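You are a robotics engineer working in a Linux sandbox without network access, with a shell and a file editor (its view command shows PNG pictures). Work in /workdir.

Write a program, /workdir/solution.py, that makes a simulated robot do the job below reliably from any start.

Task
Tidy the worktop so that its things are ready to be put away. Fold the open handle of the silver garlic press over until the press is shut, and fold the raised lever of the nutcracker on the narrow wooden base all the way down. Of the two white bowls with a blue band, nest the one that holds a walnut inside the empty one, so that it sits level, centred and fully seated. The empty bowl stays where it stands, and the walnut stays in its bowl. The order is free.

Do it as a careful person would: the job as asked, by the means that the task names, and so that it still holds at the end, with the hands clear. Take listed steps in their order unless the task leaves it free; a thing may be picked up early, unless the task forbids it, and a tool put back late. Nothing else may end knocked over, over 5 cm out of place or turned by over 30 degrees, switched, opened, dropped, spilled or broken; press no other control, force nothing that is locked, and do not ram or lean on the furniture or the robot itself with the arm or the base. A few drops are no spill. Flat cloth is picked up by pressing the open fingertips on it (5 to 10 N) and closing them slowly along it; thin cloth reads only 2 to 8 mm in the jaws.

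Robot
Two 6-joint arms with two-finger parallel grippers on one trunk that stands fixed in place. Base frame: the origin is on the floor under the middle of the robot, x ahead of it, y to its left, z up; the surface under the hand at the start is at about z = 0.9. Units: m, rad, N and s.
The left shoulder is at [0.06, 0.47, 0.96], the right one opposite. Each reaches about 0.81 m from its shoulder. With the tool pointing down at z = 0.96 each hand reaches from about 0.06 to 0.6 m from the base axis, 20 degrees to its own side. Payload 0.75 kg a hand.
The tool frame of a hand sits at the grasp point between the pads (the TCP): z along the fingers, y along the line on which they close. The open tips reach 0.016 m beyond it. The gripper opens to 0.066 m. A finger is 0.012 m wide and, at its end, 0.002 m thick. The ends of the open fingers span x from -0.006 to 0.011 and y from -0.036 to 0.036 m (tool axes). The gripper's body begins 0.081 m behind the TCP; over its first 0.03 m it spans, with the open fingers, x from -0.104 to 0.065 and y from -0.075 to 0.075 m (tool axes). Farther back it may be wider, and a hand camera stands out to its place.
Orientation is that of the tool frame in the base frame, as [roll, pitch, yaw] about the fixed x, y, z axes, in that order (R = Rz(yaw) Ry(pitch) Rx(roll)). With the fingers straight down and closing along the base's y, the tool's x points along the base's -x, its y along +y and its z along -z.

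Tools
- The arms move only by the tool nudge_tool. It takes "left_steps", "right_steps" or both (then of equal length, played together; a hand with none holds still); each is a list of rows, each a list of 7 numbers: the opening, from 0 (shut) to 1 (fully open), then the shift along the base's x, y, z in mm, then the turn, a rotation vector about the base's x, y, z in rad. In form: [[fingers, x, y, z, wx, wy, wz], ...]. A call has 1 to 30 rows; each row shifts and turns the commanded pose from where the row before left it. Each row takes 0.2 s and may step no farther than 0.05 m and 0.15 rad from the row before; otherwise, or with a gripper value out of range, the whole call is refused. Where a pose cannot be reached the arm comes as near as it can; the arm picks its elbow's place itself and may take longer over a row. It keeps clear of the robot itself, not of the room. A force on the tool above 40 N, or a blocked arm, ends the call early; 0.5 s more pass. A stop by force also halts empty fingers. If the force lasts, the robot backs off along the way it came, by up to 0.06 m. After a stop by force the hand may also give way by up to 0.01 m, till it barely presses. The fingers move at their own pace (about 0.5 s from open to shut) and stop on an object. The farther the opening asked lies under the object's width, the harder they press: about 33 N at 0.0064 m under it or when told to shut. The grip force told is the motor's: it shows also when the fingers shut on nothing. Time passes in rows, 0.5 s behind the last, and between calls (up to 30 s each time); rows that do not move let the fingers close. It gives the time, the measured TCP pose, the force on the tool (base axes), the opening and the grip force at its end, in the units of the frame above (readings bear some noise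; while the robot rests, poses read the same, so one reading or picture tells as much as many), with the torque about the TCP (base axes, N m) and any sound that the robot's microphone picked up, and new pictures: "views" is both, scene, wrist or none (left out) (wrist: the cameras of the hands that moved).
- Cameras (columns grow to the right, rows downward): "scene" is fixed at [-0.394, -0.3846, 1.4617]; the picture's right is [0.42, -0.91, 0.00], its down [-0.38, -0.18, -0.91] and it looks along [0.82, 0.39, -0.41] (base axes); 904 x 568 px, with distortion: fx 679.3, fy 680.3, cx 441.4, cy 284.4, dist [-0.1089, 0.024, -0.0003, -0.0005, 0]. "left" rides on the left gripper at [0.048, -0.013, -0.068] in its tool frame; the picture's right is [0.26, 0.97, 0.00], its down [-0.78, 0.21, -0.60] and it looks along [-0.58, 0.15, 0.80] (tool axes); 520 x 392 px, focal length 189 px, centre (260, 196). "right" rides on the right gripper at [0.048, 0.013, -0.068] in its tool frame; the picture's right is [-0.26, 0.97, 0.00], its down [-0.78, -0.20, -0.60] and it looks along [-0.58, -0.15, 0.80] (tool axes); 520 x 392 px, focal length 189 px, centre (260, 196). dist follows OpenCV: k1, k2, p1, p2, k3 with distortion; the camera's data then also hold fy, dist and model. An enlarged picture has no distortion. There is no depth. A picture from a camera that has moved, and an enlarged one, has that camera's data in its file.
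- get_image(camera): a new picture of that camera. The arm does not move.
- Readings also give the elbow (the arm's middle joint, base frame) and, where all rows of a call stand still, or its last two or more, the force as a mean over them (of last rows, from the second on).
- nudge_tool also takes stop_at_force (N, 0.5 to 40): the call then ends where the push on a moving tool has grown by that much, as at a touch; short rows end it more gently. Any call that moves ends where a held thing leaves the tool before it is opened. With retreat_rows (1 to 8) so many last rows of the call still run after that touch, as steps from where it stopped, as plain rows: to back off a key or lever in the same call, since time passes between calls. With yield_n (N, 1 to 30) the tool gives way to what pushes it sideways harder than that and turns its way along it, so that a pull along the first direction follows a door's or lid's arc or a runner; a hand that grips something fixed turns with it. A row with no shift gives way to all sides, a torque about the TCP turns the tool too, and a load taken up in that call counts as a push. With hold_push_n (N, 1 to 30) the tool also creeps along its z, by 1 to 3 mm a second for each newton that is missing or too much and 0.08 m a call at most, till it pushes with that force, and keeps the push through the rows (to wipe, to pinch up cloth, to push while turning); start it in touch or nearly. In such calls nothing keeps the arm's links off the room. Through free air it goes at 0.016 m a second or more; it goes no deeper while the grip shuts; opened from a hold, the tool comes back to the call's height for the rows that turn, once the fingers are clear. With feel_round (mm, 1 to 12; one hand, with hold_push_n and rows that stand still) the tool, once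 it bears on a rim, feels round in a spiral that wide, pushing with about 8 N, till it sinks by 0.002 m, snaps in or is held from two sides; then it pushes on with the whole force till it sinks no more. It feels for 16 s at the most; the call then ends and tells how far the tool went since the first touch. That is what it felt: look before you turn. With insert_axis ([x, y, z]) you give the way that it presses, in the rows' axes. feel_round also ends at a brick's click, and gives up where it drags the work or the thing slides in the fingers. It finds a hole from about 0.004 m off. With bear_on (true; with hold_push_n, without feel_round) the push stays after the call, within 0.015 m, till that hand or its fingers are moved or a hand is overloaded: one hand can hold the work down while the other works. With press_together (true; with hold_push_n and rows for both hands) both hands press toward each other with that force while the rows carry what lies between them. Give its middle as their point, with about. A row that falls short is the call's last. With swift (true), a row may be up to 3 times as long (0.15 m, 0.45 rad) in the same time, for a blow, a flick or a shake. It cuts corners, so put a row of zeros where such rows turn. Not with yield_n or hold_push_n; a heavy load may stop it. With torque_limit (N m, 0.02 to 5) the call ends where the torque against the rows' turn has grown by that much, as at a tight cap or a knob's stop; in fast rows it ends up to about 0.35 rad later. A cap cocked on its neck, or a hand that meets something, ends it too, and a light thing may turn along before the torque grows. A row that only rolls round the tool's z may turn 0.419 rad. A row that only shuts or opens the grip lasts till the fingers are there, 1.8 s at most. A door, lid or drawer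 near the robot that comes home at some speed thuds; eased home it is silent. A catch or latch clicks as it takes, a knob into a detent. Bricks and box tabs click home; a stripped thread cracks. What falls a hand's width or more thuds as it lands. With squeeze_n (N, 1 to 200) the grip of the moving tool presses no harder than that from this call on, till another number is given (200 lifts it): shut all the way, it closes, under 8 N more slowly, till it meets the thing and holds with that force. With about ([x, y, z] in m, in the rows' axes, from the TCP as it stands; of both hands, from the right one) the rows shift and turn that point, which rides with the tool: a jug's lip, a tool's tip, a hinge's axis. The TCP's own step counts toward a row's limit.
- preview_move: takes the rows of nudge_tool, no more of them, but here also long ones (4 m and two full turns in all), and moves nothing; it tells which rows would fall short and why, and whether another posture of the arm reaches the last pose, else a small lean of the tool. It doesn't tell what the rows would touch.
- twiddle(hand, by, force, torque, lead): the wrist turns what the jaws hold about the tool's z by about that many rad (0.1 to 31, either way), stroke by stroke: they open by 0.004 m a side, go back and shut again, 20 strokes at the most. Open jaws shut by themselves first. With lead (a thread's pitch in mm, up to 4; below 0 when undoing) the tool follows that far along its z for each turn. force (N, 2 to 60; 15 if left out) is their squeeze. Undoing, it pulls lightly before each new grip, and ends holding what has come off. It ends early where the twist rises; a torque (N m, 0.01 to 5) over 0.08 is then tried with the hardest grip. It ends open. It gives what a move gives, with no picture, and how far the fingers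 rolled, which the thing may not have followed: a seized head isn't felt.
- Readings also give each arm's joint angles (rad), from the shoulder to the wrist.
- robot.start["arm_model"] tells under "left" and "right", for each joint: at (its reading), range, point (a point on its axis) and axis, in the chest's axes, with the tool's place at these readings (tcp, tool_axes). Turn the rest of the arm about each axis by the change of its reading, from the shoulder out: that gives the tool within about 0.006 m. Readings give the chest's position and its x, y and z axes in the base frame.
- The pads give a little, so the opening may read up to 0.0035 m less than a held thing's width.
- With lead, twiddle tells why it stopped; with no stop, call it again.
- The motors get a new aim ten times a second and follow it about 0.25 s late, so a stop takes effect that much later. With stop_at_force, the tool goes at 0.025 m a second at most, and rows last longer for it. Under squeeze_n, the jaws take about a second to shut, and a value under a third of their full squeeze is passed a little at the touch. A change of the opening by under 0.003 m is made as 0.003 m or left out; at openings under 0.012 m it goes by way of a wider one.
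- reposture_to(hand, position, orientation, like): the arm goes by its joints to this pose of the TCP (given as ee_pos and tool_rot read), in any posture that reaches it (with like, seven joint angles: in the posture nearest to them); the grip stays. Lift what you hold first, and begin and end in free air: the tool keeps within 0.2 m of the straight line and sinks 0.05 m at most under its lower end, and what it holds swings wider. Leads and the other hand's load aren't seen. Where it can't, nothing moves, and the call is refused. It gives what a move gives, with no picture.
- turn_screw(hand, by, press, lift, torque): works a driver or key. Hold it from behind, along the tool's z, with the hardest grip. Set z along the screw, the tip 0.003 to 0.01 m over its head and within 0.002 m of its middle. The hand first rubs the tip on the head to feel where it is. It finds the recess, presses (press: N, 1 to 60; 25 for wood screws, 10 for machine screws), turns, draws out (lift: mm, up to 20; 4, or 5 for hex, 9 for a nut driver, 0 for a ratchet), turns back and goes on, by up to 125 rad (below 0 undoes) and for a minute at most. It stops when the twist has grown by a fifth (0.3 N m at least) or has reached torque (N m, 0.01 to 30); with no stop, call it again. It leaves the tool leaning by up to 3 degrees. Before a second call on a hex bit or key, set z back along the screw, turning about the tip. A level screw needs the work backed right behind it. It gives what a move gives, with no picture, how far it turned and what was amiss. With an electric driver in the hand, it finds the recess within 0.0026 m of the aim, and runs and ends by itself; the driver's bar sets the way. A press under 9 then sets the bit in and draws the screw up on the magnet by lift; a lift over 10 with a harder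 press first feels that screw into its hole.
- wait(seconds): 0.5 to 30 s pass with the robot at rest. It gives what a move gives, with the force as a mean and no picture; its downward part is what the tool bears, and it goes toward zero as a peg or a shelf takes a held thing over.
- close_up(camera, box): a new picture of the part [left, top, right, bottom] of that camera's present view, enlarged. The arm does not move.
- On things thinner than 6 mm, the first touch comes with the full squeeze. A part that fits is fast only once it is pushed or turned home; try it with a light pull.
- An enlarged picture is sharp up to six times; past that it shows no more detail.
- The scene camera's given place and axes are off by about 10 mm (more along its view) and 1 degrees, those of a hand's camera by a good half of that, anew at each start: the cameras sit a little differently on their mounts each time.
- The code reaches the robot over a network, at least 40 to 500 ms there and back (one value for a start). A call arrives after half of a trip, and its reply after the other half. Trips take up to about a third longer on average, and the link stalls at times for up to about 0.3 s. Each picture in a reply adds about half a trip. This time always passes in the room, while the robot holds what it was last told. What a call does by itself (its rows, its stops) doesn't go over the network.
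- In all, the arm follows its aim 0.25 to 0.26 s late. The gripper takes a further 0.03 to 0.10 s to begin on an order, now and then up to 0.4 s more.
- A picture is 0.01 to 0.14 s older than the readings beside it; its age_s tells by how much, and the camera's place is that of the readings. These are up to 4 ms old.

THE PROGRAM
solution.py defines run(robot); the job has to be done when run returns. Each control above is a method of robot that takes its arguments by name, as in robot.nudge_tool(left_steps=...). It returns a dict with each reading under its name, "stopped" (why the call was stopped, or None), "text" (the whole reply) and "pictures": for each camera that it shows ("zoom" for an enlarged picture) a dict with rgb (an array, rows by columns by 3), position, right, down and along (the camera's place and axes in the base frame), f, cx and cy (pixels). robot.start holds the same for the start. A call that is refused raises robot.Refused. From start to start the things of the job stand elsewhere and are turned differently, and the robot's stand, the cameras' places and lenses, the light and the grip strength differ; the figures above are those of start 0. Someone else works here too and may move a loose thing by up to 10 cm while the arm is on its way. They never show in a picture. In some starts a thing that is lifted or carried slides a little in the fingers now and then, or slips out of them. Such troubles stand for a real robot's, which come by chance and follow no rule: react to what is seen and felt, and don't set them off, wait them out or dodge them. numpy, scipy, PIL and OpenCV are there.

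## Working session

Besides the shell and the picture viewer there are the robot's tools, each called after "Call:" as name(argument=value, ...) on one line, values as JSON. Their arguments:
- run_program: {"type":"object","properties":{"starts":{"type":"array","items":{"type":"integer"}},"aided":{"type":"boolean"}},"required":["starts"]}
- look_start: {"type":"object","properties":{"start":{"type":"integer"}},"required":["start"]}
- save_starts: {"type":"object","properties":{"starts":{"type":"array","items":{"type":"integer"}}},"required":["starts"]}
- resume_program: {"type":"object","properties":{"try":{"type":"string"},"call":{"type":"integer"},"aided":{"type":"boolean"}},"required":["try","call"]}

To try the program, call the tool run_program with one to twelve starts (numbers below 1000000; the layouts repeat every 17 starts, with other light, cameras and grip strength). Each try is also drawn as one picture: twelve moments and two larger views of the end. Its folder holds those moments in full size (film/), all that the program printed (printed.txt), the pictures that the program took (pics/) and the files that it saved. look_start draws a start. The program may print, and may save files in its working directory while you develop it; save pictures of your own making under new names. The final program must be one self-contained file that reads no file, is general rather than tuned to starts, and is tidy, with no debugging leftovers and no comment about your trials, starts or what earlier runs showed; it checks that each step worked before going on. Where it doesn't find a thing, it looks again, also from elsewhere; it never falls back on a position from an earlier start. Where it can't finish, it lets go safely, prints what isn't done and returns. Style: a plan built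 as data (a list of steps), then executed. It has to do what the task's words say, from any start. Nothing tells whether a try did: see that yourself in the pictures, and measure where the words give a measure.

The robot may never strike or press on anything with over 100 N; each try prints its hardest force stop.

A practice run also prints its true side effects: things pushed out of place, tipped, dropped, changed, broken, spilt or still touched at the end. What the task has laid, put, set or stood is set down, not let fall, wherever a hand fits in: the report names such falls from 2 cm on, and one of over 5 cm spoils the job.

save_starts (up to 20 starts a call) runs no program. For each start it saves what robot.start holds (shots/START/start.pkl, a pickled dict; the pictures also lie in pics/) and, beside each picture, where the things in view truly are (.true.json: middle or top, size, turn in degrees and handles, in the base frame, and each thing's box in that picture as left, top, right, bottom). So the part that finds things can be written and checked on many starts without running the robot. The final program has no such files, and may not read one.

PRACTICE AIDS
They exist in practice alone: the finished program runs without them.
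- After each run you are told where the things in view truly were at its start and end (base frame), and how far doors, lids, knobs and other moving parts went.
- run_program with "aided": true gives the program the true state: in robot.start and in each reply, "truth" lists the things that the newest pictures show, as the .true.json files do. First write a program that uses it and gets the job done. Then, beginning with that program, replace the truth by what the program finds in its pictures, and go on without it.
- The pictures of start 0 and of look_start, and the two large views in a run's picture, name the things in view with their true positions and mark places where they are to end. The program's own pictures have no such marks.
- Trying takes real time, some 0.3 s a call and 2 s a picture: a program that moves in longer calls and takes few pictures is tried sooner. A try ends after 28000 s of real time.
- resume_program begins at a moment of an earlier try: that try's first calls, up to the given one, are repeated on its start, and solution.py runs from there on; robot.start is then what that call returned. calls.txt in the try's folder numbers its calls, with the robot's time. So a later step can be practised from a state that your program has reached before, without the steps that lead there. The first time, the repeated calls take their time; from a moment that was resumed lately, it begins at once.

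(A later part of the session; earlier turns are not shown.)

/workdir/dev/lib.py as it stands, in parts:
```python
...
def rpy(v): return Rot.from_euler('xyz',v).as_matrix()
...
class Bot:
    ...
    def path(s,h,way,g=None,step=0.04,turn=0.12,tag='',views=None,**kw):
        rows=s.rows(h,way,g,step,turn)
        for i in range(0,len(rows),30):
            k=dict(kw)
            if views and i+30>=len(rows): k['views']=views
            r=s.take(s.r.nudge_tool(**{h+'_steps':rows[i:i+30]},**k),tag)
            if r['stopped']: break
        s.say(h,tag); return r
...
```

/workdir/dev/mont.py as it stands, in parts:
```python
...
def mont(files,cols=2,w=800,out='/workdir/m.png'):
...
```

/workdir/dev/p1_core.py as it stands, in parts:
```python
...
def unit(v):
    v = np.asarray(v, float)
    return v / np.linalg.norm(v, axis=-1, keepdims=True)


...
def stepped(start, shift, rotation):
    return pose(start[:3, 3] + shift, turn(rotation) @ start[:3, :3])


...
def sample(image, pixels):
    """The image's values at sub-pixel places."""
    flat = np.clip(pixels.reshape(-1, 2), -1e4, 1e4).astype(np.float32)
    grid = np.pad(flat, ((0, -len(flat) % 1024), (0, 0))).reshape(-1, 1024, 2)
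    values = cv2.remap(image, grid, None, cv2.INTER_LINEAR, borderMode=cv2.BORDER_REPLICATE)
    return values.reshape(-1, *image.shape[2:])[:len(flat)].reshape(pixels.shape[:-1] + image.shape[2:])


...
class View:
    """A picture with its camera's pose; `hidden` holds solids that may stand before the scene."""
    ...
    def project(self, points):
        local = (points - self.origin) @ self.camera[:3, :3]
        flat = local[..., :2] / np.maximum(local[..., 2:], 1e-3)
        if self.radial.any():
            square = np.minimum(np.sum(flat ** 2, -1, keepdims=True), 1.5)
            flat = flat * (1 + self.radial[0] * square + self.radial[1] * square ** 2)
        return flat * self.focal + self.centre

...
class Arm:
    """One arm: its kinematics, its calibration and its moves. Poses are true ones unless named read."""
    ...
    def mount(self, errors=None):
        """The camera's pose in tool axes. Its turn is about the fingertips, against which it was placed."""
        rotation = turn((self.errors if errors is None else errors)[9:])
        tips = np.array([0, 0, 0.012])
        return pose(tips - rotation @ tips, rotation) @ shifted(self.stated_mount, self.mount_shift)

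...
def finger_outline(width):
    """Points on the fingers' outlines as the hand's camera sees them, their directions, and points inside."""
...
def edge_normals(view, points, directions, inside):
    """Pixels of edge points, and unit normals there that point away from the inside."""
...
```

```bash
cd /workdir; for f in dev/lib.py dev/t6.py dev/t7.py dev/t3.py dev/t1.py dev/mont.py solution.py; do echo "=== $f"; cat $f; done
```

```text
=== dev/lib.py
import numpy as np, pickle, cv2, json
from scipy.spatial.transform import Rotation as Rot
np.set_printoptions(precision=4,suppress=True,linewidth=160)
def rpy(v): return Rot.from_euler('xyz',v).as_matrix()
def rv(v): return Rot.from_rotvec(v).as_matrix()
def logR(R): return Rot.from_matrix(R).as_rotvec()
def unit(v): v=np.asarray(v,float); return v/np.linalg.norm(v)
def frame(z,y):
    z=unit(z); y=np.asarray(y,float); y=unit(y-z*(y@z)); return np.column_stack([np.cross(y,z),y,z])
DOWN=np.diag([-1.,1,-1])
def camR(p): return np.column_stack([p['right'],p['down'],p['along']]).astype(float)
def project(p,X):
    c=(np.asarray(X,float)-p['position'])@camR(p); x=c[...,0]/c[...,2]; y=c[...,1]/c[...,2]
    if 'dist' in p:
        k1,k2,p1,p2,k3=p['dist']; r=x*x+y*y; g=1+k1*r+k2*r*r+k3*r**3
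        x,y=x*g+2*p1*x*y+p2*(r+2*x*x), y*g+p1*(r+2*y*y)+2*p2*x*y
    return np.stack([p['cx']+p['f']*x,p['cy']+p.get('fy',p['f'])*y],-1)
def ray(p,uv):
    uv=np.asarray(uv,float).reshape(-1,1,2)
    K=np.array([[p['f'],0,p['cx']],[0,p.get('fy',p['f']),p['cy']],[0,0,1]])
    n=cv2.undistortPoints(uv,K,np.array(p.get('dist',[0,0,0,0,0]),float)).reshape(-1,2)
    return np.c_[n,np.ones(len(n))]@camR(p).T
def onplane(p,uv,z):
    d=ray(p,uv); return p['position']+d*((z-p['position'][2])/d[:,2:3])
def loadpic(path):
    p=json.load(open(path.replace('.png','.json')))
    p={k:(np.array(v) if isinstance(v,list) else v) for k,v in p.items()}
    p['rgb']=cv2.imread(path)[:,:,::-1].copy(); return p
class Bot:
    def __init__(s,robot):
        s.r=robot; s.last=robot.start; s.log=[]; s.grip={'left':1,'right':1}
    def pose(s,h): return np.array(s.last[h+'_ee_pos']),rpy(s.last[h+'_tool_rot'])
    def take(s,r,tag):
        if 'time_s' in r: s.last=r
        s.log.append((tag,{k:v for k,v in r.items() if k!='pictures'}))
        return r
    def say(s,h,tag=''):
        r=s.last
        print(f"{tag} t={r['time_s']} {h} p={r[h+'_ee_pos']} rot={r[h+'_tool_rot']} F={r[h+'_contact_force']} T={r[h+'_wrist_torque']} w={r[h+'_grip_width']} gf={r[h+'_grip_force']} q={r[h+'_joint angles']} stop={r['stopped']}", {k:v for k,v in r.items() if 'sound' in k or 'heard' in k})
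    def rows(s,h,way,g=None,step=0.04,turn=0.12):
        p,R=s.pose(h); out=[]
        if g is not None: s.grip[h]=g
        for P,Q in way:
            Q=R if Q is None else Q
            d=np.asarray(P)-p; w=logR(Q@R.T)
            n=int(max(1,np.ceil(np.linalg.norm(d)/step),np.ceil(np.linalg.norm(w)/turn)))
            out+=[[s.grip[h],*(d/n*1000).tolist(),*(w/n).tolist()]]*n
            p,R=np.asarray(P),Q
        return out
    def path(s,h,way,g=None,step=0.04,turn=0.12,tag='',views=None,**kw):
        rows=s.rows(h,way,g,step,turn)
        for i in range(0,len(rows),30):
            k=dict(kw)
            if views and i+30>=len(rows): k['views']=views
            r=s.take(s.r.nudge_tool(**{h+'_steps':rows[i:i+30]},**k),tag)
            if r['stopped']: break
        s.say(h,tag); return r
    def go(s,h,P,Q=None,**kw): return s.path(h,[(P,Q)],**kw)
    def fingers(s,h,g,**kw):
        s.grip[h]=g; r=s.take(s.r.nudge_tool(**{h+'_steps':[[g,0,0,0,0,0,0]]},**kw),'grip'); s.say(h,'grip'); return r
    def zoom(s,cam,box): return s.r.close_up(camera=cam,box=[int(b) for b in box])['pictures']['zoom']
    def zoom_at(s,cam,pic,X,pad=10):
        uv=project(pic,X); h,w=pic['rgb'].shape[:2]
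        lo=np.maximum(uv.min(0)-pad,0); hi=np.minimum(uv.max(0)+pad,[w,h])
        return s.zoom(cam,[*lo,*hi])
    def thing(s,name):
        return [t for t in s.last.get('truth',s.r.start.get('truth')) if t['name']==name]
def sample(img,uv):
    sh=uv.shape[:-1]; m=np.nan_to_num(uv.reshape(-1,2)).clip(-1e4,1e4).astype(np.float32); n=len(m); pad=(-n)%1000
    m=np.vstack([m,np.zeros((pad,2),np.float32)]).reshape(-1,1000,2)
    o=cv2.remap(img,m[...,0],m[...,1],cv2.INTER_LINEAR,borderMode=cv2.BORDER_REPLICATE)
    return o.reshape(-1,*img.shape[2:])[:n].reshape(*sh,*img.shape[2:])
=== dev/t6.py
import sys,time,pickle; sys.path.insert(0,'/workdir/dev')
from p1_core import *
np.set_printoptions(precision=2,suppress=True,linewidth=160)
D=pickle.load(open('runs/007_start13/data.pkl','rb')); V,X=pickle.load(open('dev/sfm.pkl','rb'))
class R: start=pickle.load(open('shots/13/start.pkl','rb'))
arms=[Arm(R,'left'),Arm(R,'right')]; g=GrainMap(arms)
for a in arms:
    d=[x for x in D if x[0]==a.side]
    for k in ([0,1,2,9],[11,14,19,22],[5,12,15,20,24]):
        place_hand_camera(a,[d[i][1] for i in k]); print(a.side,a.mount()[:3,3]*1000)
    e=[]
    for x in d: a.reply=x[2]; e.append(a.inverse(a.read_pose)-a.joints)
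    print('ik',np.abs(e).max(0)*100)
    t=time.time()
    for i in [0,1,9,12,19,24]: a.reply=d[i][2]; print(g.add(a,d[i][1]),end=' ')
    t1=time.time(); g.solve(); print(t1-t,time.time()-t1)
for a in arms:
    print(np.degrees(a.errors[:6]),a.errors[6:9]*1000,np.degrees(a.errors[9:])); e=[]
    for x,v,s in zip(D,V,X):
        if x[0]==a.side:
            a.reply=x[2]; sh,ro=step_between(a.read_pose,a.pose); e.append(np.r_[(sh-s[:3])*1000,np.degrees(ro-s[3:])])
    e=np.array(e)[1:-1]; print(e.mean(0),e.std(0))
=== dev/t7.py
import sys,time,pickle; sys.path.insert(0,'/workdir/dev')
import p1_core
from p1_core import *
from mont import mont
np.set_printoptions(precision=2,suppress=True,linewidth=160)
D=pickle.load(open('runs/007_start13/data.pkl','rb'))
class R: start=pickle.load(open('shots/13/start.pkl','rb'))
ims=[]
def ls(f,x,**k):
    global fit
    fit=least_squares(f,x,**k); print((a.stated_mount[:3,3]+x)*1000,(a.stated_mount[:3,3]+fit.x)*1000,np.mean(abs(fit.fun)<1)); return fit
p1_core.least_squares=ls
for h in('left','right'):
    a=Arm(R,h); d=[x for x in D if x[0]==h]; P=[d[i][1] for i in (0,1,2,9)]
    try: place_hand_camera(a,P)
    except Setback as e: print(e)
    print(fit.fun.round(1))
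    im=np.max([p['rgb'][:,:,::-1] for p in P],0); im=cv2.resize(im,None,fx=3,fy=3,interpolation=cv2.INTER_CUBIC)
    for u in View(P[0],a.stated_mount).project(finger_outline(0.066)[0]-fit.x)*3+1: cv2.circle(im,tuple(u.round().astype(int)),1,(0,0,255),-1)
    ims.append(im[380:780,300:1260])
mont(ims,1,960)
=== dev/t3.py
import sys; sys.path.insert(0,'/workdir/dev')
from lib import *
from mont import mont
from scipy.optimize import least_squares
def pts(sh,w,L=0.04):
    a0,b0,a1,b1,t0,t1=sh; out=[];tan=[];ins=[]
    for s in(-1,1):
        P=lambda x,y,z:np.array([x,s*(w/2+y),z])
        for A,B,n in [(P(b0,t0,.016),P(b0+b1*L,t0+t1*L,.016-L),20),(P(-a0,0,.016),P(-a0-a1*L,0,.016-L),20),(P(-a0,0,.016),P(b0,0,.016),8)]:
            for f in (np.arange(n)+1)/(n+1): out.append(A+f*(B-A)); tan.append(unit(B-A)); ins.append(P(0.002,0.004,-0.005))
    return np.array(out),np.array(tan),np.array(ins)
def pr(c,X,e):
    x=(X-c['position']-e[...,None,:3])@(c['R']@rv(e[3:]) if e.shape[-1]==6 else c['R'])
    return np.stack([c['cx']+c['f']*x[...,0]/x[...,2],c['cy']+c['f']*x[...,1]/x[...,2]],-1)
def normals(c,sh,e):
    X,T,I=pts(sh,0.066); u=pr(c,X,e); t=pr(c,X+1e-4*T,e)-u; n=np.c_[t[:,1],-t[:,0]]; n/=np.linalg.norm(n,axis=1)[:,None]
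    return u,n*np.sign(((u-pr(c,I,e))*n).sum(1))[:,None]
C=[]
for s in range(17):
    d=pickle.load(open(f'shots/{s}/start.pkl','rb'))
    for h in('left','right'):
        p=d['pictures'][h]; R=rpy(d[h+'_tool_rot']); t=np.array(d[h+'_ee_pos'])
        g=np.log(p['rgb'].astype(np.float32).mean(2)+15)
        C.append(dict(position=R.T@(p['position']-t),R=R.T@camR(p),f=p['f'],cx=p['cx'],cy=p['cy'],g=g,rgb=p['rgb']))
sh=np.array([0.005,0.005,0.17,0.27,0.002,0.27])
def coarse(c,sh):
    X,_,_=pts(sh,0.066); _,n=normals(c,sh,np.zeros(3)); g=cv2.GaussianBlur(c['g'],(0,0),1.2)
    G=np.stack(np.meshgrid(np.arange(-20,21,1.5),np.arange(-20,21,1.5),np.arange(-30,31,2.5)),-1).reshape(-1,3)/1000@c['R'].T
    u=pr(c,X,G); sc=np.clip(sample(g,u+3*n)-sample(g,u-3*n),-.5,.6).mean(1)-0.5*sample(g,u-3*n).mean(1)
    return np.r_[G[sc.argmax()],0,0,0]
E=[coarse(c,sh) for c in C]
for it,W in enumerate([7,5,4,3,2,2]):
    obs=[]
    for c,e in zip(C,E):
        u,n=normals(c,sh,e); s=np.arange(-W-2,W+2.01,.25); f=sample(cv2.GaussianBlur(c['g'],(0,0),0.6),u[:,None]+s[None,:,None]*n[:,None])
        f=np.exp(f); d=(f[:,12:]-f[:,4:-8])[:,:]; 
        d=(f[:,12:-4]-f[:,4:-12])/(f[:,:-16]+0)**1.5; k=d.argmax(1); obs.append((u+s[8:-8][k][:,None]*n,n))
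    def res(v):
        r=[]; X=pts(v[:6],0.066)[0]
        for i,(c,(o,n)) in enumerate(zip(C,obs)):
            e=v[6+6*i:12+6*i]; r+=[((pr(c,X,e)-o)*n).sum(1),e[3:]/0.01*1.0,e[:3]/0.008*0.5]
        return np.concatenate(r)
    o=least_squares(res,np.r_[sh,np.ravel(E)],loss='soft_l1',f_scale=0.5,x_scale=np.r_[[.001,.001,.02,.02,.001,.02],[.001,.001,.001,.01,.01,.01]*len(C)],max_nfev=12)
    sh=o.x[:6]; E=o.x[6:].reshape(-1,6); print(sh,np.median(abs(o.fun)))
    if it==1: E=[coarse(c,sh) for c in C]
print('mean',E.mean(0)); print(np.array([np.r_[c['R'].T@e[:3]*1000,np.degrees(e[3:])] for c,e in zip(C,E)]).round(1).std(0)); print((E[:12,:3]*1000).round(1))
ims=[]
for c,e in list(zip(C,E))[4:16]:
    im=(255*(c['rgb'][:,:,::-1]/255.)**0.5).astype(np.uint8); im=cv2.resize(im,None,fx=2,fy=2,interpolation=cv2.INTER_CUBIC)
    for a in normals(c,sh,e)[0]*2+.5: cv2.circle(im,tuple(a.round().astype(int)),1,(0,0,255),-1)
    ims.append(im[230:500,200:840])
mont(ims,3,520)
=== dev/t1.py
import sys; sys.path.insert(0,'/workdir/dev')
from lib import *
from scipy import ndimage
def sample(img,uv):
    sh=uv.shape[:-1]; m=uv.reshape(-1,2).astype(np.float32); n=len(m); pad=(-n)%1000
    m=np.vstack([m,np.zeros((pad,2),np.float32)]).reshape(-1,1000,2)
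    o=cv2.remap(img,m[...,0],m[...,1],cv2.INTER_LINEAR,borderValue=0)
    return o.reshape(-1,*img.shape[2:])[:n].reshape(*sh,*img.shape[2:])
def find(p):
    im=p['rgb'].astype(np.float32)
    blue=np.clip(((im[...,2]-im[...,0])/(im.sum(2)+30)-0.06)/0.12,0,1)
    xs,ys=np.meshgrid(np.arange(0.15,0.95,0.004),np.arange(-0.7,0.7,0.004),indexing='ij')
    C=np.stack([xs,ys,0*xs+0.9],-1)
    az=np.arctan2(p['position'][1]-ys,p['position'][0]-xs)[...,None]+np.radians(np.linspace(-70,70,11))
    def ring(r,z): return C[:,:,None]+np.stack([r*np.cos(az),r*np.sin(az),z+0*az],-1)
    s=sample(blue,project(p,ring(0.068,0.060))).mean(-1)-sample(blue,project(p,ring(0.064,0.044))).mean(-1)-sample(blue,project(p,ring(0.068,0.076))).mean(-1)
    out=[]
    for k in range(3):
        i=np.unravel_index(s.argmax(),s.shape); out.append((C[i][:2],round(float(s[i]),2))); s[np.hypot(xs-xs[i],ys-ys[i])<0.1]=-1
    return out
if __name__=='__main__':
  for s in range(17):
    d=pickle.load(open(f'shots/{s}/start.pkl','rb')); T=json.load(open(f'shots/{s}/pics/000_scene.true.json'))['things']
    B=np.array([t for t in T if t['name']=='bowl'][0]['centre'][:2])
    o=find(d['pictures']['scene']); w=min(o[:2],key=lambda c:np.linalg.norm(c[0]-B)); e=max(o[:2],key=lambda c:np.linalg.norm(c[0]-B))
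    E=e[0]-(w[0]-B)
    print(s,B,'err',w[0]-B,[c[1] for c in o],'E',E,'rel',E-B,'dR %.3f dL %.3f'%(np.hypot(*(E-[.06,-.47])),np.hypot(*(E-[.06,.47]))),'B dR %.3f dL %.3f'%(np.hypot(*(B-[.06,-.47])),np.hypot(*(B-[.06,.47]))))
=== dev/mont.py
import sys,cv2,numpy as np
def mont(files,cols=2,w=800,out='/workdir/m.png'):
    ims=[]
    for f in files:
        im=cv2.imread(f) if isinstance(f,str) else f
        im=cv2.resize(im,(w,int(im.shape[0]*w/im.shape[1])),interpolation=cv2.INTER_AREA)
        if isinstance(f,str): cv2.putText(im,f.split('/')[-1][:-4],(5,18),0,0.6,(0,0,255),2)
        ims.append(im)
    h=max(i.shape[0] for i in ims); ims=[np.pad(i,((0,h-i.shape[0]),(0,0),(0,0))) for i in ims]
    while len(ims)%cols: ims.append(np.zeros_like(ims[0]))
    cv2.imwrite(out,np.vstack([np.hstack(ims[i:i+cols]) for i in range(0,len(ims),cols)]))
if __name__=='__main__': mont(sys.argv[3:],int(sys.argv[1]),int(sys.argv[2]))
=== solution.py
import sys; sys.path.insert(0,'/workdir/dev')
from lib import *
def run(robot):
    b=Bot(robot); data=[]
    for h,s in(('right',-1),('left',1)):
        data.append((h,robot.start['pictures'][h],b.last))
        def go(P,tx=0,ty=0,yaw=0):
            R=rv([0,0,np.radians(-s*yaw)])@rv(np.radians([-s*tx,-ty,0]))@DOWN
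            r=b.go(h,[P[0],s*P[1],P[2]],R,views='wrist'); data.append((h,r['pictures'][h],{k:v for k,v in r.items() if k!='pictures'}))
        go([.36,.35,1.12]); go([.36,.25,1.10]); go([.41,.25,1.10]); go([.36,.25,1.10]); go([.36,.20,1.10]); go([.36,.25,1.10]); go([.36,.25,1.05]); go([.36,.25,1.10])
        go([.38,.12,1.08],0,0,40); go([.40,.10,1.08],0,15,40); go([.44,.06,1.08],0,30,40); go([.44,.06,1.08],0,45,40); go([.47,.03,1.06],0,45,40); go([.44,.06,1.08],0,45,40)
        go([.44,.06,1.08],15,40,40); go([.44,.06,1.08],-15,40,40); go([.44,.06,1.08],0,0,40)
        go([.42,.08,1.08],0,0,90); go([.42,.04,1.08],0,20,90); go([.42,.0,1.08],0,40,90); go([.42,.08,1.08],0,0,90);go([.42,.2,1.08],0,0,90); go([.42,.2,1.08],0,-20,90); go([.42,.2,1.08],0,0,0); go([.42,.2,1.08],0,0,-60)
        go([.3,.47,1.157])
    pickle.dump(data,open('data.pkl','wb'))
```

View /workdir/start0/pics/000_scene.png

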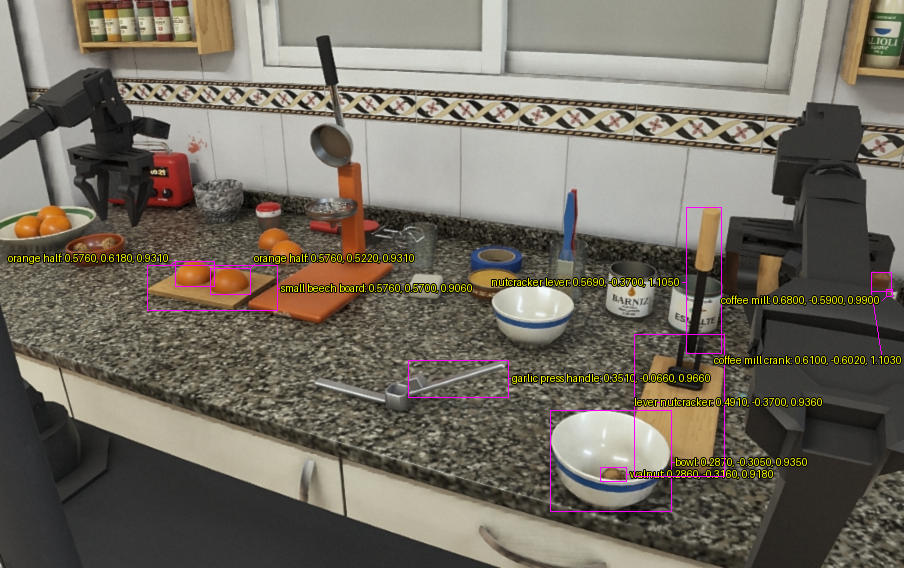

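```bash
cd /workdir; ls runs/*/pics | head -150 | tr '\n' ' '; python3 dev/mont.py 2 760 runs/002_start0/pics/001_zoom.png runs/002_start0/pics/002_zoom.png runs/002_start0/pics/003_zoom.png runs/006_start2/pics/002_zoom.png; cat shots/2/pics/000_scene.true.json
```

```text
runs/002_start0/pics: 000_left.json 000_left.png 000_right.json 000_right.png 000_scene.json 000_scene.png 001_zoom.json 001_zoom.png 002_zoom.json 002_zoom.png 003_zoom.json 003_zoom.png  runs/003_start2/pics: 000_left.json 000_left.png 000_right.json 000_right.png 000_scene.json 000_scene.png 001_right.json 001_right.png 007_zoom.json 007_zoom.png 008_right.json 008_right.png 009_zoom.json 009_zoom.png 010_left.json 010_left.png 010_scene.json 010_scene.png 011_zoom.json 011_zoom.png 012_left.json 012_left.png 012_scene.json 012_scene.png 013_zoom.json 013_zoom.png 014_left.json 014_left.png 016_left.json 016_left.png  runs/004_start2/pics: 000_left.json 000_left.png 000_right.json 000_right.png 000_scene.json 000_scene.png 001_right.json 001_right.png 001_scene.json 001_scene.png 002_right.json 002_right.png 002_scene.json 002_scene.png 003_right.json 003_right.png 004_scene.json 004_scene.png 005_scene.json 005_scene.png 006_scene.json 006_scene.png 007_scene.json 007_scene.png 008_scene.json 008_scene.png 009_right.json 009_right.png 009_scene.json 009_scene.png 010_scene.json 010_scene.png 011_left.json 011_left.png 011_scene.json 011_scene.png 012_left.json 012_left.png 012_scene.json 012_scene.png 013_left.json 013_left.png 013_scene.json 013_scene.png 014_scene.json 014_scene.png 015_scene.json 015_scene.png 016_scene.json 016_scene.png 017_scene.json 017_scene.png 018_scene.json 018_scene.png 019_left.json 019_left.png 019_scene.json 019_scene.png 020_left.json 020_left.png 020_scene.json 020_scene.png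  runs/005_start2/pics: 016_left.json 016_left.png 016_scene.json 016_scene.png 017_left.json 017_left.png 018_left.json 018_left.png 020_left.json 020_left.png 021_left.json 021_left.png 022_left.json 022_left.png 023_left.json 023_left.png 025_left.json 025_left.png 026_left.json 026_left.png 027_left.json 027_left.png 029_left.json 029_left.png 029_scene.json 029_scene.png 030_left.json 030_left.png 030_scene.json 030_scene.png  runs/006_start2/pics: 000_left.json 000_left.png 000_right.json 000_right.png 000_scene.json 000_scene.png 001_zoom.json {"time_s": 0.0, "things": [{"name": "garlic press handle", "centre": [0.44, 0.047, 0.966], "handles": [[0.44, -0.01, 0.996]], "moves": "turns", "axis": [1.0, 0.0, 0.0], "pivot": [0.44, 0.108, 0.931], "now": 150.0, "shut_open": [0.0, 150.0], "box": [386, 361, 413, 465]}, {"name": "nutcracker lever", "centre": [0.658, -0.257, 1.105], "handles": [[0.649, -0.257, 1.157]], "moves": "turns", "axis": [0.0, -1.0, 0.0], "pivot": [0.683, -0.257, 0.962], "now": -79.9, "shut_open": [-80.0, 7.0], "box": [228, 211, 257, 350]}, {"name": "bowl", "centre": [0.377, -0.192, 0.935], "size": [0.14, 0.14, 0.071], "yaw": -90.0, "tilt": 0, "foot_top_z": [0.9, 0.971], "box": [378, 340, 465, 402]}, {"name": "coffee mill crank", "centre": [0.66, -0.452, 1.103], "handles": [[0.646, -0.455, 1.11]], "moves": "turns", "axis": [0.0, 0.0, -1.0], "pivot": [0.73, -0.44, 1.085], "now": 0.0, "shut_open": [0.0, 360.0], "box": [209, 235, 266, 262]}, {"name": "walnut", "centre": [0.376, -0.203, 0.918], "size": [0.033, 0.038, 0.033], "yaw": -91.0, "tilt": 43, "foot_top_z": [0.894, 0.942]}, {"name": "garlic press", "centre": [0.44, 0.192, 0.914], "size": [0.162, 0.032, 0.028], "yaw": -90.0, "tilt": 0, "foot_top_z": [0.9, 0.928], "box": [393, 466, 434, 564]}, {"name":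 "sponge", "centre": [0.48, -0.78, 0.916], "corners": [[0.532, -0.767, 0.903], [0.448, -0.737, 0.903], [0.428, -0.793, 0.903], [0.512, -0.824, 0.917]], "top_z": 0.932, "box": [321, 291, 365, 311]}, {"name": "lever nutcracker", "centre": [0.58, -0.257, 0.936], "size": [0.11, 0.26, 0.072], "yaw": -90.0, "tilt": 0, "foot_top_z": [0.9, 0.972], "box": [217, 343, 376, 398]}]}
```

View /workdir/m.png

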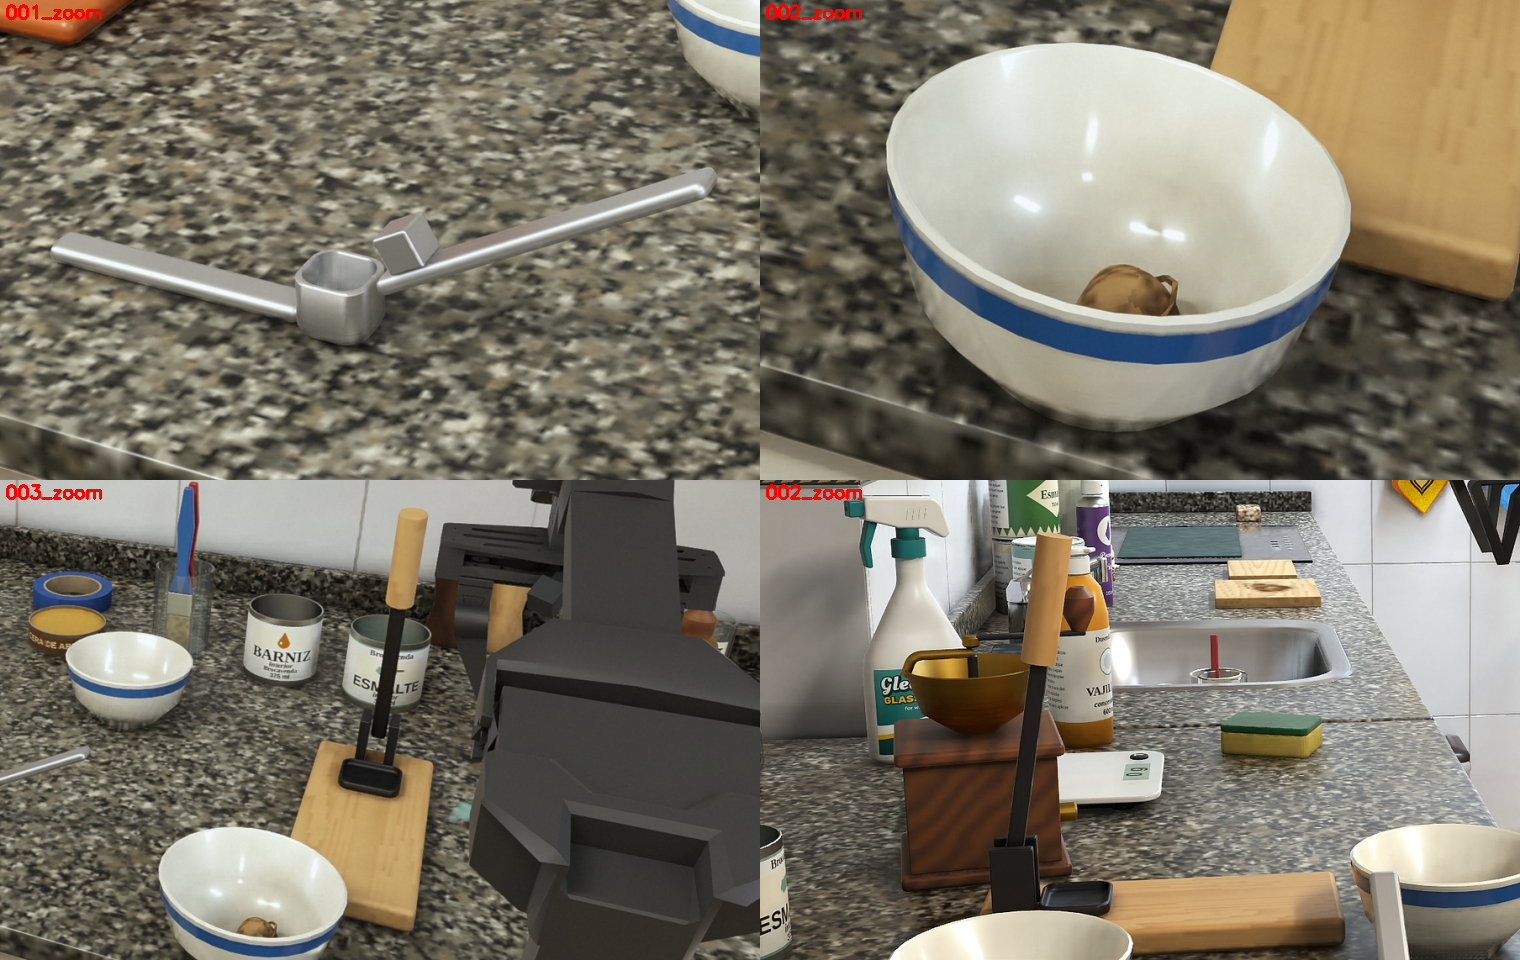

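```bash
cd /workdir; python3 dev/t7.py; cat dev/mount.py | head -40
```

```text
[ 48.91 -12.19 -66.5 ] [ 48.78 -12.35 -68.04] 0.5416666666666666
[ 48.78 -12.35 -68.04] [ 48.76 -12.51 -69.15] 0.5520833333333334
[ 48.76 -12.51 -69.15] [ 48.68 -12.49 -67.45] 0.6666666666666666
the left camera does not show its fingers clearly
[ 0.1 -0.2 -0.5 -0.2 -0.2 -0.   0.2 -0.1  0.4  0.4  0.6  0.3 -0.2  0.3  0.5  0.5  0.4  0.7  0.6  0.6  0.9 -2.4  0.9  0.9  0.6  0.3  0.1 -0.4 -0.2 -0.2  0.1
 -0.4 -0.4 -0.2 -1.  -1.  -1.  -1.  -1.7 -1.8  0.5  0.5  0.5  0.5  0.5  0.5  0.4  0.4 -0.8 -1.1 -0.6 -0.9 -0.4 -1.  -1.2 -0.8 -2.3 -0.8 -2.1 -1.9 -2.2 -2.
 -1.8 -2.4 -2.2 -3.7 -3.  -3.9 -1.3 -1.3 -1.5 -1.5 -1.  -1.  -0.8 -0.3 -0.6 -0.6 -0.3 -0.8  0.2 -0.1  0.4  0.2  0.4  0.6  1.4  1.4 -2.4 -2.4 -2.2 -2.2 -2.9
 -2.7 -2.7 -2.4]
[ 40.78  16.77 -59.73] [ 40.28  16.55 -60.52] 0.59375
[ 40.28  16.55 -60.52] [ 40.34  16.62 -60.79] 0.6875
[ 40.34  16.62 -60.79] [ 40.39  16.62 -60.91] 0.65625
the right camera does not show its fingers clearly
[-0.5 -0.5 -0.5 -0.5  0.   0.  -0.2 -0.5 -0.5  0.  -0.2 -0.2 -0.5  0.   0.5  0.3  0.   0.5  0.3  0.5 -0.7 -0.7 -0.5 -0.2 -0.7  0.   0.   0.   0.5  0.   1.3
  1.3  1.   1.   1.8  1.8  1.8  1.8  2.   1.8 -1.2 -1.2 -1.7 -0.7 -0.7 -1.2 -1.2 -1.  -0.8 -1.3 -1.  -1.  -0.5 -0.5 -0.5 -0.8 -0.   0.2  0.5  0.7 -0.   1.5
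  1.5  2.   2.   1.7  2.  -0.   1.1  0.4  0.4  0.4  0.1 -0.9 -0.1 -0.4 -0.4 -0.9 -0.9 -1.4 -1.6 -1.9 -1.9 -1.9 -1.9 -1.9  2.1 -0.6  0.4  0.4  0.2  0.2  0.7
 -0.1  0.9  0.7]
from lib import *
from scipy.optimize import least_squares
def finger_edges(w):
    out=[];tan=[];ins=[]
    for s in(-1,1):
        m=np.array([1,s,1.]); o=np.array([0,w/2,0.016])
        for A,B,n in [((.0074,.0025,0),(.0190,.0092,-.04),20),((-.0022,0,0),(-.0088,0,-.04),20),((-.0022,0,0),(.0074,0,0),8)]:
            A=(o+A)*m;B=(o+B)*m
            for f in (np.arange(n)+1)/(n+1): out.append(A+f*(B-A)); tan.append(unit(B-A)); ins.append((o+[.002,.004,-.02])*m)
    return np.array(out),np.array(tan),np.array(ins)
def mount(p,t,R,w=0.066):
    c0=R.T@(p['position']-t); R0=R.T@camR(p); X,T,I=finger_edges(w)
    def pr(X,e):
        x=(X-c0-e[...,None,:])@R0
        return np.stack([p['cx']+p['f']*x[...,0]/x[...,2],p['cy']+p['f']*x[...,1]/x[...,2]],-1)
    def nor(e):
        u=pr(X,e); t=pr(X+1e-4*T,e)-u; n=np.c_[t[:,1],-t[:,0]]; n/=np.linalg.norm(n,axis=1)[:,None]
        return u,n*np.sign(((u-pr(I,e))*n).sum(1))[:,None]
    g0=np.log(p['rgb'].astype(np.float32).mean(2)+15); g=cv2.GaussianBlur(g0,(0,0),1.2); n=nor(np.zeros(3))[1]
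    G=np.stack(np.meshgrid(np.arange(-20,21,1.5),np.arange(-20,21,1.5),np.arange(-30,31,2.5)),-1).reshape(-1,3)/1000@R0.T
    u=pr(X,G); sc=np.clip(sample(g,u+3*n)-sample(g,u-3*n),-.5,.6).mean(1)-0.5*sample(g,u-3*n).mean(1); e=G[sc.argmax()]
    for W in(5,3,2,2):
        u,n=nor(e); s=np.arange(-W-2,W+2.01,.25); f=np.exp(sample(cv2.GaussianBlur(g0,(0,0),0.6),u[:,None]+s[None,:,None]*n[:,None]))
        k=((f[:,12:-4]-f[:,4:-12])/f[:,:-16]**1.5).argmax(1); o=u+s[8:-8][k][:,None]*n
        e=least_squares(lambda e:((pr(X,e)-o)*n).sum(1),e,loss='soft_l1',f_scale=.5,x_scale=.001).x
    return c0+e,R0
```

View /workdir/m.png

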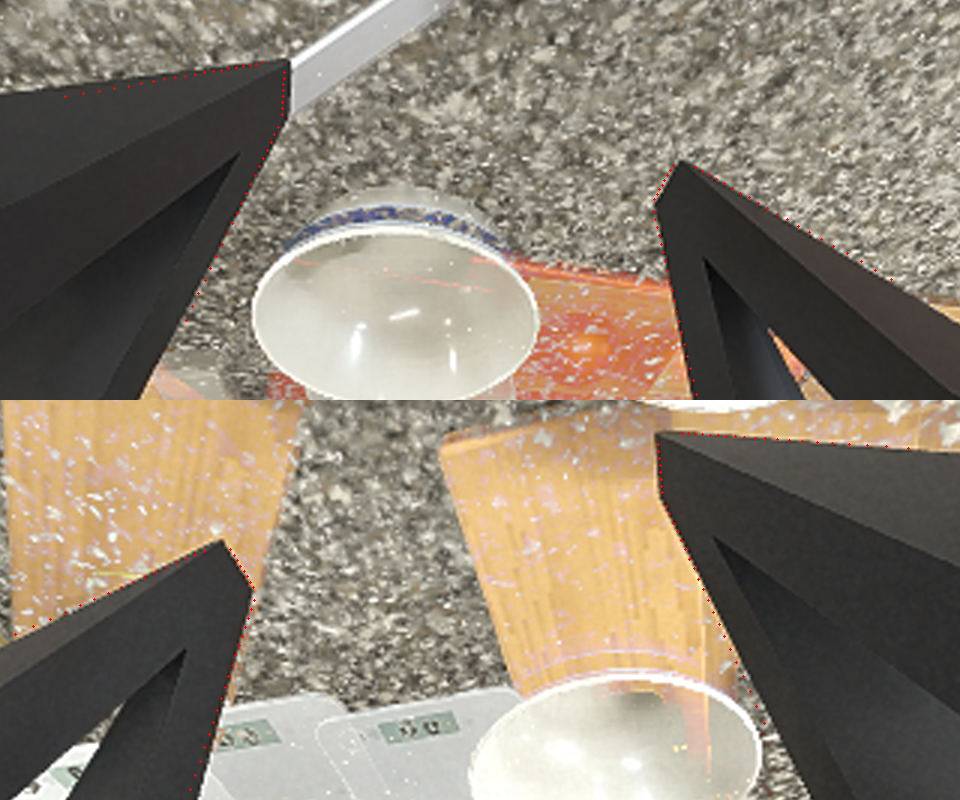

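```bash
cd /workdir; cat > dev/t8.py <<'EOF'
import sys,time,pickle; sys.path.insert(0,'/workdir/dev')
from p1_core import *
from mont import mont
np.set_printoptions(precision=2,suppress=True,linewidth=160)
D=pickle.load(open('runs/007_start13/data.pkl','rb'))
class R: start=pickle.load(open('shots/13/start.pkl','rb'))
ims=[]
for h,sh in(('left',[48.7,-12.5,-68]),('right',[40.4,16.6,-61])):
    a=Arm(R,h); d=[x for x in D if x[0]==h]; P=[x[1] for x in d]
    print(a.stated_mount,P[0]['f'],P[0]['cx'],P[0]['cy'],[x[2][h+'_grip_width'] for x in d][:5], list(P[0].keys()))
    g=np.array([p['rgb'].mean(2) for p in P],np.float32); g=np.median(g/np.median(g,(1,2),keepdims=True),0)
    pts,dirs,ins=finger_outline(0.066)
    def V(e): return View(P[0],stepped(a.stated_mount,e[:3],e[3:]))
    e=np.r_[np.array(sh)/1000-a.stated_mount[:3,3],0,0,0]
    for reach in(5,4,3,2):
        px,n=edge_normals(V(e),pts,dirs,ins); off=np.arange(-reach-1,reach+1.01,.1)
        pr=sample(g,px[:,None]+off[:,None]*n[:,None]); f=px+off[10:-10][(pr[:,20:]-pr[:,:-20]).argmax(1),None]*n
        o=least_squares(lambda e:np.r_[((V(e).project(pts)-f)*n).sum(1),e[3:]/0.03],e,loss='soft_l1',f_scale=.5,x_scale=[.001]*3+[.01]*3); e=o.x
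    print(h,V(e).origin*1000,np.degrees(e[3:])); print(o.fun[:-3].reshape(2,-1).round(1))
    im=cv2.resize(np.clip(g*160,0,255).astype(np.uint8),None,fx=3,fy=3,interpolation=cv2.INTER_CUBIC); im=cv2.cvtColor(im,8)
    for u in V(e).project(pts)*3+1: cv2.circle(im,tuple(u.round().astype(int)),1,(0,0,255),-1)
    ims.append(im[380:1176])
mont(ims,1,1300)
EOF
python3 dev/t8.py
```

```text
[[ 0.26 -0.77 -0.58  0.05]
 [ 0.97  0.21  0.15 -0.01]
 [ 0.   -0.6   0.8  -0.07]
 [ 0.    0.    0.    1.  ]] 189.3 260.0 196.0 [0.066, 0.066, 0.066, 0.066, 0.066] ['position', 'right', 'down', 'along', 'f', 'cx', 'cy', 'age_s', 'rgb']
left [ 48.87 -10.09 -69.07] [1.96 0.05 0.14]
[[ 0.2  0.1 -0.2 -0.3 -0.4 -0.3 -0.1 -0.4 -0.2  0.1 -0.6  0.1  0.  -0.1 -0.1  0.3  0.1  0.2  0.5  0.4 -0.1  0.3 -0.2  0.2 -0.3  0.1 -0.2 -0.   0.3 -0.3  0.1
   0.3 -0.1 -0.   0.2  0.4 -0.3 -0.2 -0.  -0.  -0.2  0.1 -0.1  0.1 -0.   0.1  0.1  0.1]
 [ 0.  -0.3  0.4  0.1  0.8  0.4  0.1 -0.2  0.4  0.  -0.4  0.1 -0.3  0.1 -0.3  0.1 -0.5 -0.1  0.2 -0.5 -0.1  0.3  0.1 -0.1 -0.4 -0.3 -0.3 -0.  -0.2  0.1 -0.3
   0.1 -0.1 -0.1 -0.  -0.  -0.1  0.1  0.6 -0.5  0.1  0.2  0.3  0.4  0.6 -0.2 -0.1  0. ]]
[[-0.25 -0.78 -0.58  0.05]
 [ 0.97 -0.2  -0.15  0.01]
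 [ 0.   -0.6   0.8  -0.07]
 [ 0.    0.    0.    1.  ]] 189.3 260.0 196.0 [0.066, 0.066, 0.066, 0.066, 0.066] ['position', 'right', 'down', 'along', 'f', 'cx', 'cy', 'age_s', 'rgb']
right [ 42.54  12.58 -61.42] [-2.45 -1.53 -1.07]
[[ 0.6  0.4  0.2  0.  -0.2  0.5  0.2  0.  -0.3  0.4  0.1 -0.2 -0.5  0.  -0.4  0.1 -0.4  0.  -0.5 -0.2  0.  -0.3  0.1 -0.1 -0.1 -0.  -0.1 -0.2 -0.   0.2 -0.4
  -0.2 -0.2 -0.2 -0.   0.1 -0.  -0.1  0.1 -0.2  0.3  0.4  0.5  0.7 -0.1  0.   0.1  0.2]
 [ 0.  -0.3 -0.6 -0.3 -0.2  0.3 -0.3 -0.1  0.  -0.8 -0.  -0.3 -0.3 -0.1  0.2  0.1  0.4  0.2  0.6  0.2  0.3 -0.4 -0.2 -0.1 -0.   0.1  0.2  0.3  0.4 -0.6  0.3
   0.3  0.2  0.  -0.1 -0.3 -0.5  0.1 -0.3 -0.6  0.2  0.1 -0.3  0.2  0.1 -0.3  0.3  0.2]]
```

View /workdir/m.png

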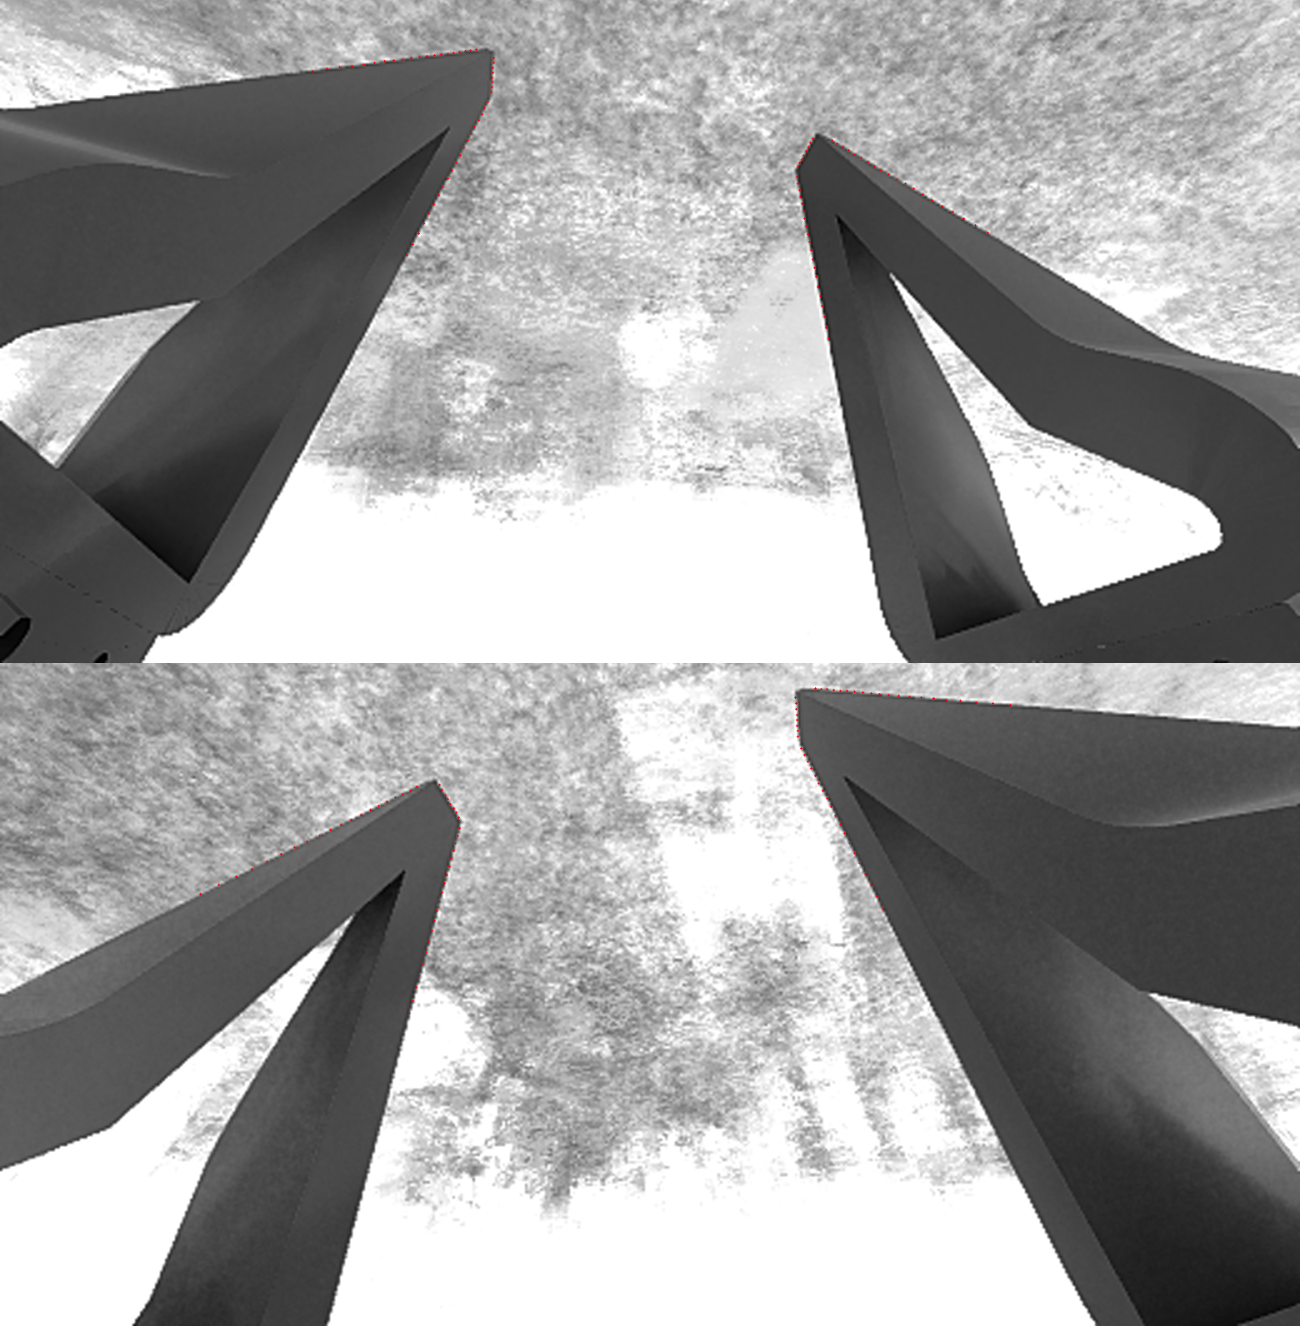

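```bash
cd /workdir; cat > dev/t9.py <<'EOF'
import sys,time,pickle; sys.path.insert(0,'/workdir/dev')
from p1_core import *
from mont import mont
from scipy.sparse import lil_matrix
np.set_printoptions(precision=2,suppress=True,linewidth=160)
def outline(s):
    xb,xf,yf,xb2,yb2,xf2,yf2=s
    edges=[((xf,yf,.016),(xf2,yf2,-.029),22),((xb,0,.016),(xb2,yb2,-.039),28),((xb,0,.016),(xf,0,.016),8)]
    aside=np.array([0,.033,0])
    P=np.vstack([np.linspace(a,b,n+2)[1:-1] for a,b,n in edges])+aside
    Dn=np.vstack([np.tile(unit(np.subtract(b,a)),(n,1)) for a,b,n in edges]); I=np.tile(aside+[.002,.004,-.004],(len(P),1))
    return [np.vstack([v,v*[1,-1,1]]) for v in (P,Dn,I)]
s=np.array([-.0022,.0074,.0025,-.0113,0,.0204,.0100])
C=[]
import mount as M
from lib import rpy
for k in range(17):
    class R: start=pickle.load(open(f'shots/{k}/start.pkl','rb'))
    for h in('left','right'):
        a=Arm(R,h); p=R.start['pictures'][h]
        c,_=M.mount(p,np.array(R.start[h+'_ee_pos']),rpy(R.start[h+'_tool_rot']))
        C.append((p,a.stated_mount,np.r_[c-a.stated_mount[:3,3],0,0,0],cv2.GaussianBlur(p['rgb'].astype(np.float32).mean(2)+15,(0,0),.6)))
E=np.array([c[2] for c in C])
def V(c,e): return View(c[0],stepped(c[1],e[:3],e[3:]))
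for W in(6,5,4,3,2,2):
    obs=[]
    for c,e in zip(C,E):
        u,n=edge_normals(V(c,e),*outline(s)); t=np.arange(-W-2,W+2.01,.25); f=sample(c[3],u[:,None]+t[None,:,None]*n[:,None])
        k=((f[:,12:-4]-f[:,4:-12])/f[:,:-16]**1.5).argmax(1); obs.append((u+t[8:-8][k][:,None]*n,n))
    def res(v):
        X=outline(v[:7])[0]; r=[]
        for i,(c,(o,n)) in enumerate(zip(C,obs)):
            e=v[7+6*i:13+6*i]; r+=[((V(c,e).project(X)-o)*n).sum(1),e[3:]/.01*.5,e[:3]/.008*.5]
        e=v[7:].reshape(-1,2,6); r+=[(e[:,:,3:].mean(0)/.001).ravel()*3]
        return np.concatenate(r)
    o=least_squares(res,np.r_[s,E.ravel()],loss='soft_l1',f_scale=.5,x_scale=np.r_[[.001]*7,[.001,.001,.001,.01,.01,.01]*len(C)],max_nfev=10)
    s=o.x[:7]; E=o.x[7:].reshape(-1,6); print(s*1000,np.median(abs(o.fun)))
F=np.c_[E[:,:3]*1000,np.degrees(E[:,3:])].reshape(-1,2,6); print(F.mean(0),F.std(0)); print(F.reshape(-1,12).round(1))
EOF
time python3 dev/t9.py
```

```text
[ -1.961    6.7001   5.2634 -19.8145   4.4617  18.539   17.0843] 0.3685741483571101
[ -1.9638   6.9399   4.7237 -20.9658   5.0808  17.744   19.536 ] 0.3384538622673121
[ -1.8948   7.1735   4.255  -20.9743   5.0928  17.6095  19.8882] 0.29705739112483825
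[ -1.8795   7.3739   3.7155 -20.8594   5.0425  17.6502  19.6678] 0.27749277613723666
[ -1.8452   7.4704   3.4872 -20.7314   4.9753  17.5792  19.8985] 0.26403931344441856
[ -1.8567   7.4257   3.6157 -20.6211   4.9203  17.6646  19.6202] 0.2635445612759695
[[ 0.2568  0.8429 -0.7714  0.0337  0.0067 -0.1539]
 [-0.3595 -0.4172  0.1715  0.0837 -0.0068 -0.0412]] [[5.1621 3.9522 6.5807 0.2378 0.3585 0.3381]
 [4.0759 3.5909 5.134  0.3266 0.4139 0.3567]]
[[-5.9  4.5  4.3 -0.2 -0.5 -0.2 -3.6 -0.4 -2.4 -0.3  0.3 -0.7]
 [-0.7 -1.6 -3.9 -0.1 -0.2 -0.1 -2.3 -0.1 -3.8 -0.1  0.5 -0.5]
 [ 1.  -2.9 -8.6  0.   0.1 -0.3 -7.3  0.8  8.6  0.1  0.1  0.3]
 [ 5.4  1.  -4.9  0.1  0.6 -0.4  0.3  2.1 -1.   0.  -0.4 -0.2]
 [-8.8  2.3  2.3  0.1 -0.4 -0.2 -0.9 -3.4 -0.6 -0.1 -0.2  0.1]
 [ 0.9  3.9 -2.9  0.1  0.2 -1.  -1.2 -8.9  6.8  0.4 -0.5  0.3]
 [ 6.2 -5.8 -3.8  0.3  0.8  0.4  7.3 -3.3 -5.8  0.6  0.3 -0.2]
 [ 3.9  0.1 -8.6  0.1 -0.1 -0.4 -6.9  1.1  1.1 -0.8  0.5 -0.2]
 [-2.  -3.8 -6.8 -0.1 -0.2 -0.   5.   0.2 -8.7  0.1  0.6  0. ]
 [-4.8  1.9 -4.6 -0.  -0.5  0.1  2.5  2.   0.9  0.1  0.2  0.3]
 [ 4.1  4.8  1.5 -0.3  0.2  0.1  0.6 -0.  -4.2  0.2 -0.5 -0.4]
 [ 7.5 -4.1 -9.6  0.7  0.2 -0.2 -2.9  1.3  3.1  0.5 -0.6  0.3]
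 [ 0.4 -1.4  8.9  0.1 -0.4  0.3  0.8  5.4 -5.8 -0.1 -0.1  0.4]
 [ 2.4 -1.8 -0.5  0.3  0.1 -0.4 -5.5  4.9  7.7  0.  -0.8 -0.1]
 [-5.7 10.  12.9 -0.1  0.3 -0.5  3.5 -2.8  5.6 -0.   0.2  0.2]
 [-7.6  2.5 10.2 -0.3 -0.1  0.3  5.1  0.7 -3.9  0.3  0.3 -0.7]
 [ 7.8  4.7  1.2 -0.1  0.1  0.  -0.4 -6.9  5.4  0.5 -0.   0.4]]
real	0m37.999s
user	0m46.358s
sys	0m2.081s
```

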